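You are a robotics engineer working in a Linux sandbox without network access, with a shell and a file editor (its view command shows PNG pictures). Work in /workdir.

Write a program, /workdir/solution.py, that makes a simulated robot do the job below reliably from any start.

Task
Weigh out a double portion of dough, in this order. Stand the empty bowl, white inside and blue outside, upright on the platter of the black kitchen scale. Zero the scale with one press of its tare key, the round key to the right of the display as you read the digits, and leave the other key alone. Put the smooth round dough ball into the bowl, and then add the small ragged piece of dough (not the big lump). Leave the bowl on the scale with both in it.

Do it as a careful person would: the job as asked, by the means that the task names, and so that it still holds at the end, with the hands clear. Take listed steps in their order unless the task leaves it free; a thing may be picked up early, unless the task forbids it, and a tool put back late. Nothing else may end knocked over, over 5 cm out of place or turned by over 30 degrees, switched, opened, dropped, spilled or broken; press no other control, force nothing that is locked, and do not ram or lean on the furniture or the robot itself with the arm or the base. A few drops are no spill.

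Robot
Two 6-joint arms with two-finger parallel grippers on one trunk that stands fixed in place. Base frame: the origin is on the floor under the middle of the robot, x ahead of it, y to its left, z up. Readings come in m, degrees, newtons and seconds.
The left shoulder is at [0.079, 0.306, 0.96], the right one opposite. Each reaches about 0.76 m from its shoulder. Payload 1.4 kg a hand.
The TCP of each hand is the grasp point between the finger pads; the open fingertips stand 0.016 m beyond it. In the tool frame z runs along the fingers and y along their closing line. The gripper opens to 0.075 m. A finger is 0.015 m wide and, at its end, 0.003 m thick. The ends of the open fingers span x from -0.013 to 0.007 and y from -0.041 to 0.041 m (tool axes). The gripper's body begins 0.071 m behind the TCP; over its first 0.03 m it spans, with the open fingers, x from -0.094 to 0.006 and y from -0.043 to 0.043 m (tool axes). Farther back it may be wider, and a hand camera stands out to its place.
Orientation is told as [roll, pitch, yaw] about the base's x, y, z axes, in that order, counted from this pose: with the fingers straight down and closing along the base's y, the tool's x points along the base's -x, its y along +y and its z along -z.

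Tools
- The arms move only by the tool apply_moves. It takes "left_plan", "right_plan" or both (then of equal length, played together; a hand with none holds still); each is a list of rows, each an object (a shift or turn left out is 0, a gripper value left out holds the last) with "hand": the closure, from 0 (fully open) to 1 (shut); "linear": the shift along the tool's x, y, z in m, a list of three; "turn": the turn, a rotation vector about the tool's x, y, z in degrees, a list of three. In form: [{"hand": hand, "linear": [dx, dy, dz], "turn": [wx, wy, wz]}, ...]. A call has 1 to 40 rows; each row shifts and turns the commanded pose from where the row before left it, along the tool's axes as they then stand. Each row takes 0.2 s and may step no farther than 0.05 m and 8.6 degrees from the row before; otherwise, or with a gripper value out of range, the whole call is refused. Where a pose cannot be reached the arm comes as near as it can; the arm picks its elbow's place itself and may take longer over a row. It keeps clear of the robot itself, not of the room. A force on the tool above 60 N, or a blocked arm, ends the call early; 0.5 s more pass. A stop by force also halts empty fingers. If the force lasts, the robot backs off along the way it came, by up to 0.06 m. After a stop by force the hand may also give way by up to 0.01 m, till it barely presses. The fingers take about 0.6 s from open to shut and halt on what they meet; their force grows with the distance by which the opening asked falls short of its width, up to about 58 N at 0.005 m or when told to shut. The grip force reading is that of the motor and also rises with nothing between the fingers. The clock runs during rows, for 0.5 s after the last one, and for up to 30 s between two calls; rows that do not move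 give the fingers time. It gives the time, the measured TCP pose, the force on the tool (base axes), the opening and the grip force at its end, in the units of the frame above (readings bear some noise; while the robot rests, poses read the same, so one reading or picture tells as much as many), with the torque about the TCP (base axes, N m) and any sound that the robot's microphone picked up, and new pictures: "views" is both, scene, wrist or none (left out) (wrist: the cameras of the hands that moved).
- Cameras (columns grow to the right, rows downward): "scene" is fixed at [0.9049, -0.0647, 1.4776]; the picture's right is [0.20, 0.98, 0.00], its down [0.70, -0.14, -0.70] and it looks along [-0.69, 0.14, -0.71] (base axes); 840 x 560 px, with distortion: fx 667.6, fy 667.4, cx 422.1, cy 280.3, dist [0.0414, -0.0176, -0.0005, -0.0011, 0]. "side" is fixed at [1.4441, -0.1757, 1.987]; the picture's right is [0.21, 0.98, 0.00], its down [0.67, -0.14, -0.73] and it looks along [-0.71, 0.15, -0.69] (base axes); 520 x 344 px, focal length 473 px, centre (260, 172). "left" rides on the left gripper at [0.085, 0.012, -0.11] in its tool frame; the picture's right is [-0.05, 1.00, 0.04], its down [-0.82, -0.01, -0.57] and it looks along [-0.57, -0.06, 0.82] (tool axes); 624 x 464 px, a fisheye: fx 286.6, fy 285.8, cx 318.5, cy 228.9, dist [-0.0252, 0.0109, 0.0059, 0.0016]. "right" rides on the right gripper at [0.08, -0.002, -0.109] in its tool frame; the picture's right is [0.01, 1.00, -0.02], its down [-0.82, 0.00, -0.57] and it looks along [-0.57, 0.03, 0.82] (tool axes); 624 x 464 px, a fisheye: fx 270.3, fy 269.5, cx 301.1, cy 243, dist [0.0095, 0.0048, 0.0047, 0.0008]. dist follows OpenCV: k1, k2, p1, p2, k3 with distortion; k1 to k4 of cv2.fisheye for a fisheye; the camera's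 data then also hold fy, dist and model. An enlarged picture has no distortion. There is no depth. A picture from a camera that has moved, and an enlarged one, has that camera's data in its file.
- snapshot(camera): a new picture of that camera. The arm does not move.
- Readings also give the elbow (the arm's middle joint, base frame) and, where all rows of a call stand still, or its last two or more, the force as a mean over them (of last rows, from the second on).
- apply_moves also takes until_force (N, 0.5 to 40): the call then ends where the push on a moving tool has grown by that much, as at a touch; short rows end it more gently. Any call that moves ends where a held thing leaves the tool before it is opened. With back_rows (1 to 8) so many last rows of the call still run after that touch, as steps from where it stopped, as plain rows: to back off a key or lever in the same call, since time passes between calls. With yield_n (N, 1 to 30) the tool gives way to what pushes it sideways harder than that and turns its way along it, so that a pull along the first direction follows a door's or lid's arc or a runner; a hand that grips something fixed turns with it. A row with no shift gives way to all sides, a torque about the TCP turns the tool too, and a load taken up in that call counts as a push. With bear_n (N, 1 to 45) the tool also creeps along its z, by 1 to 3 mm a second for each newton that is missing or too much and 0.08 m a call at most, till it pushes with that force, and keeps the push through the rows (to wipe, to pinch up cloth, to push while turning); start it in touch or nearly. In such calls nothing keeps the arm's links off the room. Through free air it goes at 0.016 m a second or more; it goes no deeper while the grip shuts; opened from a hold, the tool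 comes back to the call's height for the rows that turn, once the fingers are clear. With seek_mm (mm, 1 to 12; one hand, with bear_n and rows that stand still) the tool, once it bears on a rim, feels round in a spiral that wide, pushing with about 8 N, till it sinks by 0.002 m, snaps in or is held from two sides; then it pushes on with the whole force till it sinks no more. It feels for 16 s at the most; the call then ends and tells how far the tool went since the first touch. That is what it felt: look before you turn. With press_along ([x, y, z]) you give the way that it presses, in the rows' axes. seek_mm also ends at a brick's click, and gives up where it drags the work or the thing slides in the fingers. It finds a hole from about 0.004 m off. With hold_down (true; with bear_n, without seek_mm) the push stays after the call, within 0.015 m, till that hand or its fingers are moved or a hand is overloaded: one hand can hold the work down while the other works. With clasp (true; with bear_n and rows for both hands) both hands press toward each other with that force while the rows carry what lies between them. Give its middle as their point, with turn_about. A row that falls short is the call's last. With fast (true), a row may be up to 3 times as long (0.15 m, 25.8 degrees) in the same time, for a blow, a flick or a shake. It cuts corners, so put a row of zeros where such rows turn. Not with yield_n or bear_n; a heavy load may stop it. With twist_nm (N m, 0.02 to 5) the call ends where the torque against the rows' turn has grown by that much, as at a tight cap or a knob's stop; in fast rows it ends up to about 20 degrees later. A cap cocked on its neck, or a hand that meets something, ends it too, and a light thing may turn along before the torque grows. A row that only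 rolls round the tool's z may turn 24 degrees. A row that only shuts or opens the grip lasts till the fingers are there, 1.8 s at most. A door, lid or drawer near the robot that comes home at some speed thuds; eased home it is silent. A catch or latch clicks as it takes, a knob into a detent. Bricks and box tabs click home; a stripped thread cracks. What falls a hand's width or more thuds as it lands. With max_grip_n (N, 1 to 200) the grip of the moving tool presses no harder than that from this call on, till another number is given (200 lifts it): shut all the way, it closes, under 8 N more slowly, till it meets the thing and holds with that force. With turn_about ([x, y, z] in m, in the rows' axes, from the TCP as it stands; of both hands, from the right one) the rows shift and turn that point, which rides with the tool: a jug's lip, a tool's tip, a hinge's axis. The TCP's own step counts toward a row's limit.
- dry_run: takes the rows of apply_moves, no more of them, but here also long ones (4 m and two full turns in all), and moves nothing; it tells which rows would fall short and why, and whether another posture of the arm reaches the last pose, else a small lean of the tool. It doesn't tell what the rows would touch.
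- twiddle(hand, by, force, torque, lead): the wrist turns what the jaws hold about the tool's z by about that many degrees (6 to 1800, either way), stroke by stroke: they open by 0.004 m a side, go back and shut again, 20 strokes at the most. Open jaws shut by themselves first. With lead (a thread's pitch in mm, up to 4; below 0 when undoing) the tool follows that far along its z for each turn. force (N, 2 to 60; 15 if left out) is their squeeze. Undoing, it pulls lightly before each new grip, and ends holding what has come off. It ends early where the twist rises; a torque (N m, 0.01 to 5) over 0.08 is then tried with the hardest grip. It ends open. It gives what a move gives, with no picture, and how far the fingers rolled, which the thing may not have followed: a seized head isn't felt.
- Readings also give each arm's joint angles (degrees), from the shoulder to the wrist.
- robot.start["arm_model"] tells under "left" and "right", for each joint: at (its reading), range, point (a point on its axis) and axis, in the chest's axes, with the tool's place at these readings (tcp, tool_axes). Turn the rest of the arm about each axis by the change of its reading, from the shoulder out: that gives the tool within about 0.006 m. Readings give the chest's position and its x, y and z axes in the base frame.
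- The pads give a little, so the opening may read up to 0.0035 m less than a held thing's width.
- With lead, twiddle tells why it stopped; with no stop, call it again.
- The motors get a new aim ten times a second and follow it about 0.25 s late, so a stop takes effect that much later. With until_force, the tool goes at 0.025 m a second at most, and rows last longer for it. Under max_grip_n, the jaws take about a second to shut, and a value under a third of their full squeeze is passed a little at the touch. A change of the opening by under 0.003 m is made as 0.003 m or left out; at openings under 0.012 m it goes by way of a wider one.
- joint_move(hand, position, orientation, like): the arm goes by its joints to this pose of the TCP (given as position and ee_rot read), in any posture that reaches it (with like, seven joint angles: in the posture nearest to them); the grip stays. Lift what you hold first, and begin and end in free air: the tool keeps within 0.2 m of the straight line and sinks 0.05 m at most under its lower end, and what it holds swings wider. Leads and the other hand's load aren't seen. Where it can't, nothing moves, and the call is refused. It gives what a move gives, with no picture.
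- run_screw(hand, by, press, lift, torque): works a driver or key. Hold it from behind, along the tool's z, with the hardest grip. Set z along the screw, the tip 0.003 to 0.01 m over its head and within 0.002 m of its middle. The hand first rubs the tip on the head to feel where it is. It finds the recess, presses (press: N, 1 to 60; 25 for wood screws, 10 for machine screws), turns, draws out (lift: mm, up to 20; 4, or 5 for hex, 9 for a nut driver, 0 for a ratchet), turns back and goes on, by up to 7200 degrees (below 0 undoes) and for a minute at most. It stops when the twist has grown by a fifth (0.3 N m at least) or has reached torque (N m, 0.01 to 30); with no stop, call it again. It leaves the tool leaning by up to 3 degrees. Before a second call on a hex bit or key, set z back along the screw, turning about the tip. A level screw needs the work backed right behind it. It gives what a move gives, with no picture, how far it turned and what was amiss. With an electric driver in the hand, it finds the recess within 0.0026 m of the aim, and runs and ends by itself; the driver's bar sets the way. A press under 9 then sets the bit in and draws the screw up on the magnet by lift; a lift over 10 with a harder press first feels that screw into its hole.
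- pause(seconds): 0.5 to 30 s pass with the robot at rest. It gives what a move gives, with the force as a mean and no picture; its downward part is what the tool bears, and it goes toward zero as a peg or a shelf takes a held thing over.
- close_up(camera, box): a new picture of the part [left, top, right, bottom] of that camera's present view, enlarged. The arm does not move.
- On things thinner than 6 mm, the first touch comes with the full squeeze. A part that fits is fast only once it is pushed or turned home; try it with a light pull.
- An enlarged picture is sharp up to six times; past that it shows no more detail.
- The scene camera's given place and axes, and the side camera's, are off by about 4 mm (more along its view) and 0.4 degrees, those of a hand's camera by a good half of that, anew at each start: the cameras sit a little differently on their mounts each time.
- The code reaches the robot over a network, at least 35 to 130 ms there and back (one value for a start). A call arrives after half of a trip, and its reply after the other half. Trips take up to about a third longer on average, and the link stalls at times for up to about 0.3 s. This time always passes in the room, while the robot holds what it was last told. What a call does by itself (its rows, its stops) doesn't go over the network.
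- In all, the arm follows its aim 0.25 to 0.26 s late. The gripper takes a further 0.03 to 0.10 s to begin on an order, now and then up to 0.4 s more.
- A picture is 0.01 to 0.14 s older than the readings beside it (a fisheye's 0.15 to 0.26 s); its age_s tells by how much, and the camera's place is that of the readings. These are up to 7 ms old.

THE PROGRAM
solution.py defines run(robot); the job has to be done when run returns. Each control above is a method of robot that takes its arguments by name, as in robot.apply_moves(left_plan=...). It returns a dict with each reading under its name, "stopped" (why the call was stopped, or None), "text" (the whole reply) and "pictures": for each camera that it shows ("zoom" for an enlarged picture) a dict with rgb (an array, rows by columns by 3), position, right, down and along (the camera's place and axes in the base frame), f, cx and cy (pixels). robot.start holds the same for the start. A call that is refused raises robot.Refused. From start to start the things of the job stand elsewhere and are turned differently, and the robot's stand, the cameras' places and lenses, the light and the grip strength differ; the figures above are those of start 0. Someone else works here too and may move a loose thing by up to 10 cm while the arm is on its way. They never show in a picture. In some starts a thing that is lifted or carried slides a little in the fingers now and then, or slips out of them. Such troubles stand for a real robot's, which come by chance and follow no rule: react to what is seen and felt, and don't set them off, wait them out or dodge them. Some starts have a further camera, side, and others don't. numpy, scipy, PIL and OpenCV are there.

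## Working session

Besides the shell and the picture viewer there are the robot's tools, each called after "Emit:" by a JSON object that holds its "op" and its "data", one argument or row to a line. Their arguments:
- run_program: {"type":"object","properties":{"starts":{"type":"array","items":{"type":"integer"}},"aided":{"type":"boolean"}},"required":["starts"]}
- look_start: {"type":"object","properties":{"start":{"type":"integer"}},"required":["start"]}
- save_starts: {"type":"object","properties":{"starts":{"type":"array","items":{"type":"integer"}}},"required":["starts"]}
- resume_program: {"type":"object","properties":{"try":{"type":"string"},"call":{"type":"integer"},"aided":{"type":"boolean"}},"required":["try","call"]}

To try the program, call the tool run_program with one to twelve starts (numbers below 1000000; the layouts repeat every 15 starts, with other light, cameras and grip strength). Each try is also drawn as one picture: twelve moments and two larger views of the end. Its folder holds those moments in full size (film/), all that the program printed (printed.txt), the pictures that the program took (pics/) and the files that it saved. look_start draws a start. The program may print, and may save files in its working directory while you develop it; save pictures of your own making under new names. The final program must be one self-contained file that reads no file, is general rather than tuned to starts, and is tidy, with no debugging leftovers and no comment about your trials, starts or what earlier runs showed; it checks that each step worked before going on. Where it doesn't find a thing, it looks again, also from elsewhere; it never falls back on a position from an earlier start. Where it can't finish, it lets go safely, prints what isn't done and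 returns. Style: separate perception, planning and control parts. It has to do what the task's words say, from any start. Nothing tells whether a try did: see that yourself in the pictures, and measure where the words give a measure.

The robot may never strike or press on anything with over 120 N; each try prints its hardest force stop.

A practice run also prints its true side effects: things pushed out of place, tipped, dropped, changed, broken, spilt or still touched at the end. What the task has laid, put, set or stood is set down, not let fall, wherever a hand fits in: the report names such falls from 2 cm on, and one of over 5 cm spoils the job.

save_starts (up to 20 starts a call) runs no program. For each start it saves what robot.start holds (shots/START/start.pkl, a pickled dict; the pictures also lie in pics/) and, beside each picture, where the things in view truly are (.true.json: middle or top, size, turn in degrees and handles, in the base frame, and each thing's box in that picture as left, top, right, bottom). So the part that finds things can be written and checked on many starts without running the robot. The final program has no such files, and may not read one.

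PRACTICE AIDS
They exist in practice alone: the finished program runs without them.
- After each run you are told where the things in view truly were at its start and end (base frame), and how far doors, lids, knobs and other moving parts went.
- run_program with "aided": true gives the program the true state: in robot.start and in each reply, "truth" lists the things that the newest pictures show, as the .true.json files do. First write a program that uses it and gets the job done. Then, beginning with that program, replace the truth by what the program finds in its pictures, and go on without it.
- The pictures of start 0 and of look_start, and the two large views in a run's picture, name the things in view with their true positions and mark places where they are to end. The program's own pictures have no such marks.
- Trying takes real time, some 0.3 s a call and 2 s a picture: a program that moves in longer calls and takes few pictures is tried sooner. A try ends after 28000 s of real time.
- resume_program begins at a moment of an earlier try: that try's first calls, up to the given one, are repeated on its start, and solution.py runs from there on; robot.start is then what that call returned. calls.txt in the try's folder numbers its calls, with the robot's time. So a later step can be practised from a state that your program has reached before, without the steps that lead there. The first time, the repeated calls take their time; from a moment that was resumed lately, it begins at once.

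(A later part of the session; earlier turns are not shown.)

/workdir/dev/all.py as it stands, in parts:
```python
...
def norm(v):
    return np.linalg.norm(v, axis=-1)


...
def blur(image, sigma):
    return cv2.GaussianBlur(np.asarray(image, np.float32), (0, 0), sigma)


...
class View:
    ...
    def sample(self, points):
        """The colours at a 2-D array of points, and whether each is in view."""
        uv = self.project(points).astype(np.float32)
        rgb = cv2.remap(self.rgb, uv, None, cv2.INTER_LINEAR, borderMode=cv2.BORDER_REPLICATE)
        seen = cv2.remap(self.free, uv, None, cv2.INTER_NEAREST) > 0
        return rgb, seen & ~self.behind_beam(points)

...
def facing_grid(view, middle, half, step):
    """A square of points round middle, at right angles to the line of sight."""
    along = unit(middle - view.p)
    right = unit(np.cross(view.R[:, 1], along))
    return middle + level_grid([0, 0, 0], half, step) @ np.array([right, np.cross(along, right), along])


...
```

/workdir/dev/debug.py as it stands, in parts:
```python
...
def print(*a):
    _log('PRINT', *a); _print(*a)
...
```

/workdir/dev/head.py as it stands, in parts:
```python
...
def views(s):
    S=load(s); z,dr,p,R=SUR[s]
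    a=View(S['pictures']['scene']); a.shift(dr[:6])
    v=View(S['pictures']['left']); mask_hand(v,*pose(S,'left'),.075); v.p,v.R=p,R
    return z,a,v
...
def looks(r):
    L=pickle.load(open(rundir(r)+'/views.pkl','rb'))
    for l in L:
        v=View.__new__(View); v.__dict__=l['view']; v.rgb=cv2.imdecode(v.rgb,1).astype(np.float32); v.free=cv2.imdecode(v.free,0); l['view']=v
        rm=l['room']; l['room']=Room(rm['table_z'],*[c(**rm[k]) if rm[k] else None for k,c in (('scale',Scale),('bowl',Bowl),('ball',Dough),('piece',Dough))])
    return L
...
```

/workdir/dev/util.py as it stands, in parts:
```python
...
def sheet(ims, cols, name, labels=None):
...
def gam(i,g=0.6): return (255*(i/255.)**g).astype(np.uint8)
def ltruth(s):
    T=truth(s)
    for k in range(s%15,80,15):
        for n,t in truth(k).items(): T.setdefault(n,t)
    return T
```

```bash
cd /workdir/dev; cat > t_ch.py <<'E'
from head import *
def feat(v,c):
    g=facing_grid(v,c,.05,.001); rgb,seen=v.sample(g); r=norm(g-c); a=seen&(r<.006); b=seen&(r>.028)&(r<.05)
    if a.sum()<30 or b.sum()<100: return None
    col=np.log(blur(rgb,1)+8); ch=np.dstack([col[...,1],col[...,1]-col[...,0],col[...,2]-col[...,0]])
    return np.median(ch[a],0),np.median(ch[b],0)
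for r in sorted(glob.glob('/workdir/runs/015*')):
    for i,l in enumerate(looks(os.path.basename(r))):
        for n in ('dough ball','torn dough piece'):
            if n not in l['truth']: continue
            c=np.array(l['truth'][n]['centre'])
            if norm(c-l['pose'][0])>.06: continue
            f=feat(l['view'],c)
            if f: print(r[-7:],i,n[-5:],'h%.0f'%((c[2]-l['z'])*1e3),(f[0]-f[1]).round(2),f[1].round(2))
D=[]
for s in range(80):
    z,a,v=views(s); T=ltruth(s)
    for w in (a,v):
        for n in ('dough ball','torn dough piece'):
            f=feat(w,np.array(T[n]['centre']))
            if f: D.append(np.r_[w.fisheye,f[0]-f[1]])
D=np.array(D)
for k in (0,1): print(np.percentile(D[D[:,0]==k,1:],[0,5,25,50,75,95,100],axis=0).T.round(2))
E
python t_ch.py
```

```text
start10 10  ball h15 [-0.44 -0.04  0.  ] [ 4.68 -0.13 -0.39]
start10 11  ball h15 [-0.46 -0.05 -0.01] [ 4.59 -0.12 -0.39]
start10 12  ball h45 [-0.46 -0.04 -0.01] [ 4.63 -0.12 -0.39]
start10 13  ball h60 [ 0.64 -0.02 -0.03] [3.58 0.5  1.02]
start10 17 piece h11 [-0.01  0.03  0.13] [ 4.61 -0.12 -0.4 ]
start10 18 piece h11 [-0.13  0.04  0.13] [ 4.59 -0.12 -0.4 ]
start10 19 piece h12 [-0.06  0.01  0.08] [ 4.73 -0.12 -0.4 ]
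start10 20  ball h51 [0.46 0.07 0.09] [3.5  0.45 0.96]
start14 12  ball h16 [0.66 0.09 0.08] [ 4.55 -0.11 -0.21]
start14 17 piece h9 [-0.01  0.13  0.11] [ 4.55 -0.13 -0.27]
start14 18 piece h9 [0.43 0.13 0.11] [ 4.58 -0.12 -0.24]
start14 19 piece h9 [0.33 0.14 0.15] [ 4.51 -0.13 -0.27]
start14 20 piece h39 [-0.63  0.11  0.03] [ 4.56 -0.12 -0.23]
start14 21 piece h62 [-0.58  0.02 -0.15] [ 5.14 -0.03 -0.04]
_start2 16  ball h55 [-0.05  0.   -0.14] [ 5.14  0.02 -0.09]
_start2 20 piece h9 [-0.93 -0.01 -0.02] [ 4.83 -0.04 -0.33]
_start2 21 piece h9 [-1.16 -0.02 -0.04] [ 4.87 -0.03 -0.33]
start21 12  ball h37 [0.92 0.08 0.11] [ 4.4  -0.1  -0.24]
start21 13  ball h52 [ 0.06 -0.01 -0.13] [ 5.16 -0.02 -0.03]
start21 17 piece h7 [-0.7   0.07 -0.05] [ 4.48 -0.11 -0.25]
start21 18 piece h7 [-0.9   0.08 -0.08] [ 4.47 -0.11 -0.25]
start21 19 piece h37 [-1.4   0.07 -0.1 ] [ 4.51 -0.11 -0.24]
start21 20  ball h45 [ 0.2  0.  -0.1] [ 5.23 -0.02 -0.03]
start21 20 piece h60 [-0.48 -0.   -0.15] [ 4.95 -0.02 -0.04]
_start5 10  ball h10 [0.62 0.09 0.06] [ 4.4  -0.11 -0.11]
_start5 12  ball h11 [-0.52  0.08 -0.03] [ 4.48 -0.11 -0.11]
_start5 17 piece h5 [-0.85  0.11 -0.04] [ 4.53 -0.12 -0.12]
_start5 18 piece h5 [-0.75  0.13  0.03] [ 4.6  -0.12 -0.12]
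_start5 19 piece h38 [-0.66  0.12  0.03] [ 4.72 -0.12 -0.12]
_start5 20 piece h57 [-0.34  0.02 -0.11] [ 4.91 -0.02  0.04]
[[-0.02  0.35  0.44  0.55  0.65  0.84  0.99]
 [-0.03  0.02  0.06  0.08  0.11  0.16  0.2 ]
 [-0.15  0.03  0.08  0.11  0.16  0.23  0.3 ]]
[[-0.68  0.32  0.43  0.51  0.59  0.7   0.8 ]
 [-0.    0.03  0.06  0.09  0.12  0.16  0.19]
 [ 0.01  0.06  0.09  0.13  0.18  0.25  0.3 ]]
```

```bash
cd /workdir/dev; cat > t_p.py <<'E'
from head import *
ims=[];lab=[]
for r,I in (('015_start10',(10,11,12,13,14,19)),('015_start2',(13,14,15,16,20,21)),('015_start5',(10,12,13,19,20,21)),('015_start21',(12,13,14,19,20,21))):
    L=looks(r)
    for i in I:
        l=L[i]; v=l['view']; p,R=l['pose']
        ims.append(gam(v.sample(facing_grid(v,p+R@[0,0,.012],.05,.0005))[0],.7)); lab.append('%s/%d'%(r[4:],i))
sheet(ims,6,'a.png',lab)
E
python t_p.py
```

```text
(no output)
```

View /workdir/view/a.png

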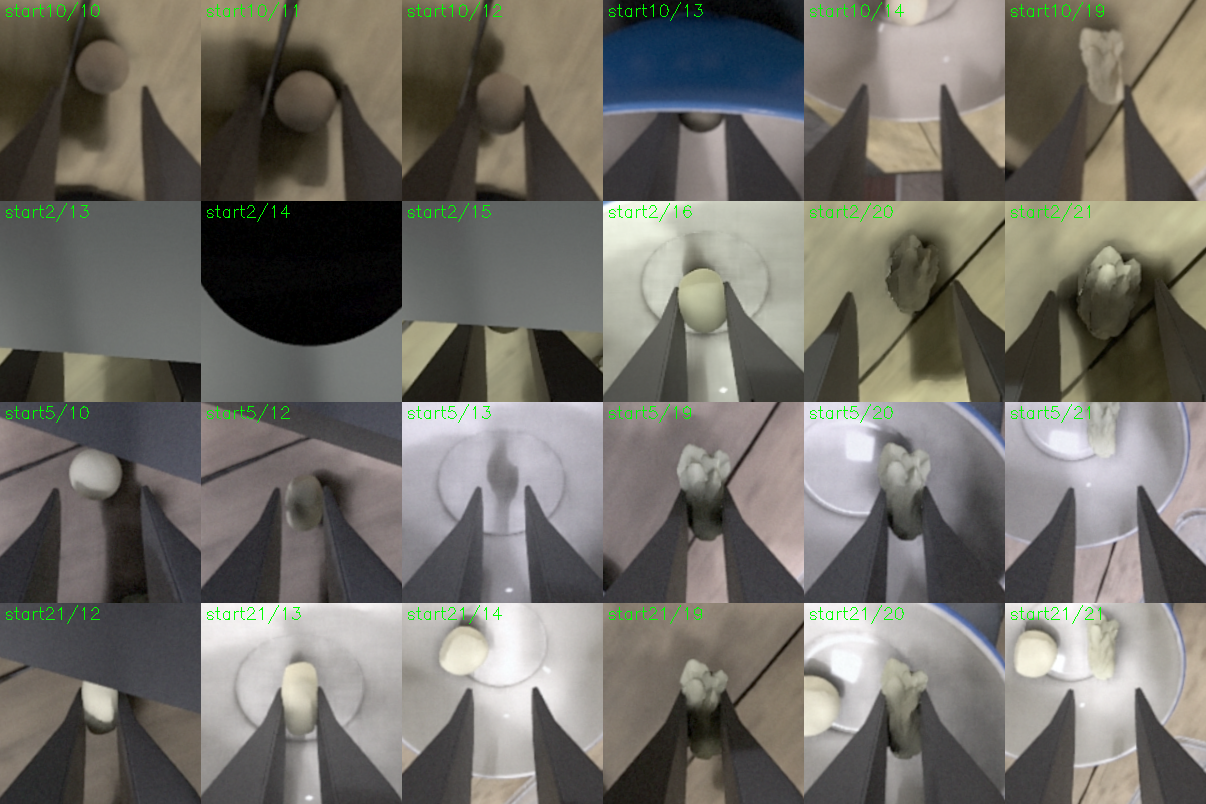

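```bash
cd /workdir/dev; cat > t_p.py <<'E'
from head import *
ims=[];lab=[]
for r,I in (('015_start10',(4,15)),('015_start2',(4,18)),('015_start5',(4,22)),('015_start21',(4,22)),('015_start14',(4,23)),('012_start3',(3,4))):
    try: L=looks(r)
    except Exception as e: print(e); continue
    for i in I:
        l=L[min(i,len(L)-1)]; v=l['view']
        ims.append(cv2.resize(gam(v.rgb,.8),None,fx=.55,fy=.55,interpolation=cv2.INTER_AREA)); lab.append('%s/%d'%(r[4:],i))
sheet(ims,4,'a.png',lab)
E
python t_p.py
```

```text
(no output)
```

View /workdir/view/a.png

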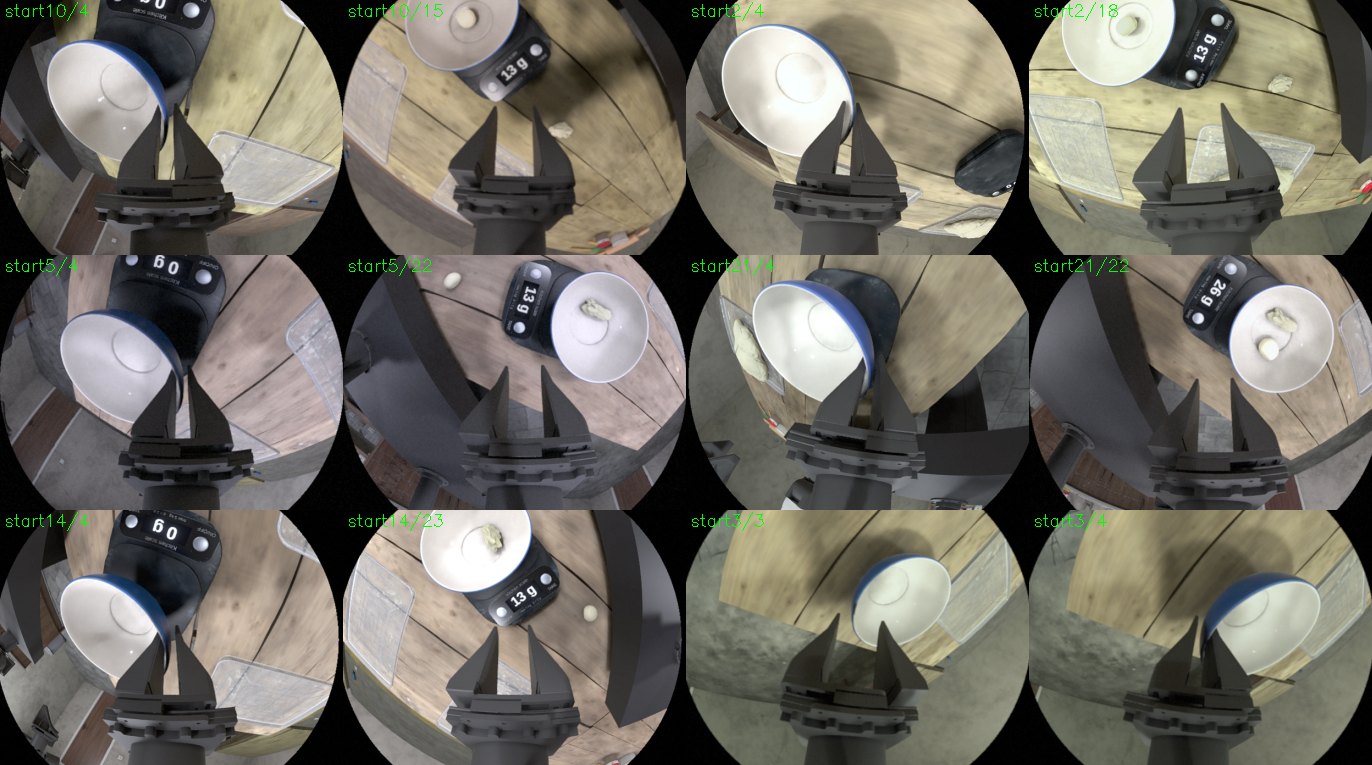

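```bash
cd /workdir; sed -n 112,122p runs/015_start10/calls.txt | cut -c1-150; head -3 runs/017_start10/calls.txt | cut -c1-200; grep -n "grip 0.0[12]" runs/015_start{5,10,21,2}/log.txt
cat > solution.py <<'E'
import cv2, numpy as np
def run(robot):
    ims=[]
    def snap():
        ims.append(cv2.resize(robot.close_up(camera='left',box=[222,100,402,280])['pictures']['zoom']['rgb'],(230,230)))
    def st(r): return (round(r['left_finger_gap']*1e3,1),r['left_grip_force'],r['left_position'][2],[(t['centre'],t['top_z']) for t in r['truth'] if t['name']=='torn dough piece'],r['stopped'] and 'STOP',r['time_s'])
    snap()
    r=robot.apply_moves(left_plan=[{'hand':1-.036/.075}],max_grip_n=200); print(st(r))
    for k in range(6):
        g=r['left_finger_gap']-.003
        r=robot.apply_moves(left_plan=[{'hand':1-g/.075}]); print(round(g*1e3,1),st(r))
        if k>1: snap()
    r=robot.apply_moves(left_plan=[{'hand':1-r['left_finger_gap']/.075}]); print(st(r))
    r=robot.apply_moves(left_plan=[{'linear':[0,0,-.006]}]*7); print(' ',st(r))
    r=robot.pause(seconds=20); print(' ',st(r)); snap()
    cv2.imwrite('sq.png',(255*(np.hstack(ims)[...,::-1]/255)**.6).astype(np.uint8))
E
```

```text
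112 151.8 s apply_moves
113 153.4 s dry_run
114 155.2 s apply_moves
115 155.9 s apply_moves
116 157.4 s dry_run
117 159.0 s apply_moves
118 159.7 s apply_moves
119 161.5 s apply_moves
120 161.6 s dry_run
121 163.2 s apply_moves
122 164.0 s apply_moves
1 1.1 s apply_moves
2 4.7 s apply_moves
3 6.5 s joint_move
runs/015_start5/log.txt:21: 27.3 #13 grip 0.0113 42.0
runs/015_start5/log.txt:41: 47.2 #32 grip 0.0297 0.0
runs/015_start5/log.txt:89: 95.6 #68 grip 0.0184 1.3
runs/015_start5/log.txt:121:145.9 #96 grip 0.0175 1.6
runs/015_start10/log.txt:22: 20.8 #13 grip 0.0118 40.9
runs/015_start10/log.txt:43: 41.2 #34 grip 0.0298 0.1
runs/015_start10/log.txt:94:109.6 #93 grip 0.0226 0.3
runs/015_start10/log.txt:128:161.5 #119 grip 0.0186 0.1
runs/015_start21/log.txt:22: 23.9 #17 grip 0.0118 42.3
runs/015_start21/log.txt:91: 99.6 #75 grip 0.0154 3.0
runs/015_start21/log.txt:104:118.4 #84 grip 0.0293 0.1
runs/015_start21/log.txt:127:145.5 #101 grip 0.019 0.7
runs/015_start2/log.txt:28: 32.0 #16 grip 0.01 34.1
runs/015_start2/log.txt:52: 54.8 #39 grip 0.0296 0.0
runs/015_start2/log.txt:115:129.2 #92 grip 0.0214 0.6
runs/015_start2/log.txt:149:180.5 #124 grip 0.0156 1.6
```

Emit:
{"op": "resume_program", "data": {
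  "try": "015_start10",
  "call": 118,
  "aided": true
}}

```text
start 10: the program ran to its end; ended at 191 s after 16 calls; force stops 0; side effects: dough piece is still touched; picture: runs/019_start10/film.png
truly, at the start (base frame, m): cereal bowl middle [0.358, -0.356, 0.75], turned -165.0 degrees; scale platter top [0.332, -0.094, 0.744], turned 175.0 degrees; tare key middle [0.294, 0.013, 0.737], slid to -0.0 (shut 0.0, open 0.002); dough ball middle [0.264, 0.154, 0.728]; torn dough piece middle [0.363, 0.155, 0.724]; power key middle [0.388, 0.005, 0.737], slid to -0.0 (shut 0.0, open 0.002); kitchen scale middle [0.334, -0.064, 0.73], turned 175.0 degrees
truly, at the end (base frame, m): cereal bowl middle [0.327, -0.092, 0.778], turned 151.0 degrees; scale platter top [0.332, -0.094, 0.744], turned 175.0 degrees; tare key middle [0.294, 0.013, 0.737], slid to -0.0 (shut 0.0, open 0.002); dough ball middle [0.327, -0.097, 0.764]; torn dough piece middle [0.356, 0.159, 0.756]; power key middle [0.388, 0.005, 0.737], slid to -0.0 (shut 0.0, open 0.002); kitchen scale middle [0.334, -0.064, 0.73], turned 175.0 degrees; dough lump middle [0.635, 0.225, 0.742]; dough tray middle [0.645, 0.194, 0.724], turned 93.0 degrees
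truly, parts that move: tare key slides from 0 (shut) to 2 (open) mm: -0 at the start, -0 to -0 on the way, -0 at the end; power key slides from 0 (shut) to 2 (open) mm: -0 at the start, -0 to -0 on the way, -0 at the end
(36.5, 0.1, 0.7361, [([0.363, 0.155, 0.724], 0.734)], None, 160.6)
33.5 (33.4, 0.1, 0.7356, [([0.363, 0.155, 0.724], 0.734)], None, 161.4)
30.4 (30.4, 0.0, 0.7351, [([0.363, 0.155, 0.724], 0.734)], None, 162.7)
27.4 (27.5, 0.0, 0.7351, [([0.363, 0.155, 0.724], 0.734)], None, 163.9)
24.5 (22.7, 0.9, 0.7351, [([0.363, 0.155, 0.724], 0.735)], None, 165.5)
19.7 (19.8, 1.1, 0.7351, [([0.363, 0.155, 0.725], 0.736)], None, 166.5)
16.8 (15.2, 2.3, 0.7351, [([0.363, 0.155, 0.725], 0.737)], None, 167.6)
(15.0, 1.5, 0.7351, [([0.363, 0.155, 0.725], 0.738)], None, 168.5)
  (15.0, 1.0, 0.7672, [([0.356, 0.159, 0.757], 0.769)], None, 170.5)
  (14.9, 0.5, 0.7671, [([0.356, 0.159, 0.756], 0.769)], None, 191.0)
```

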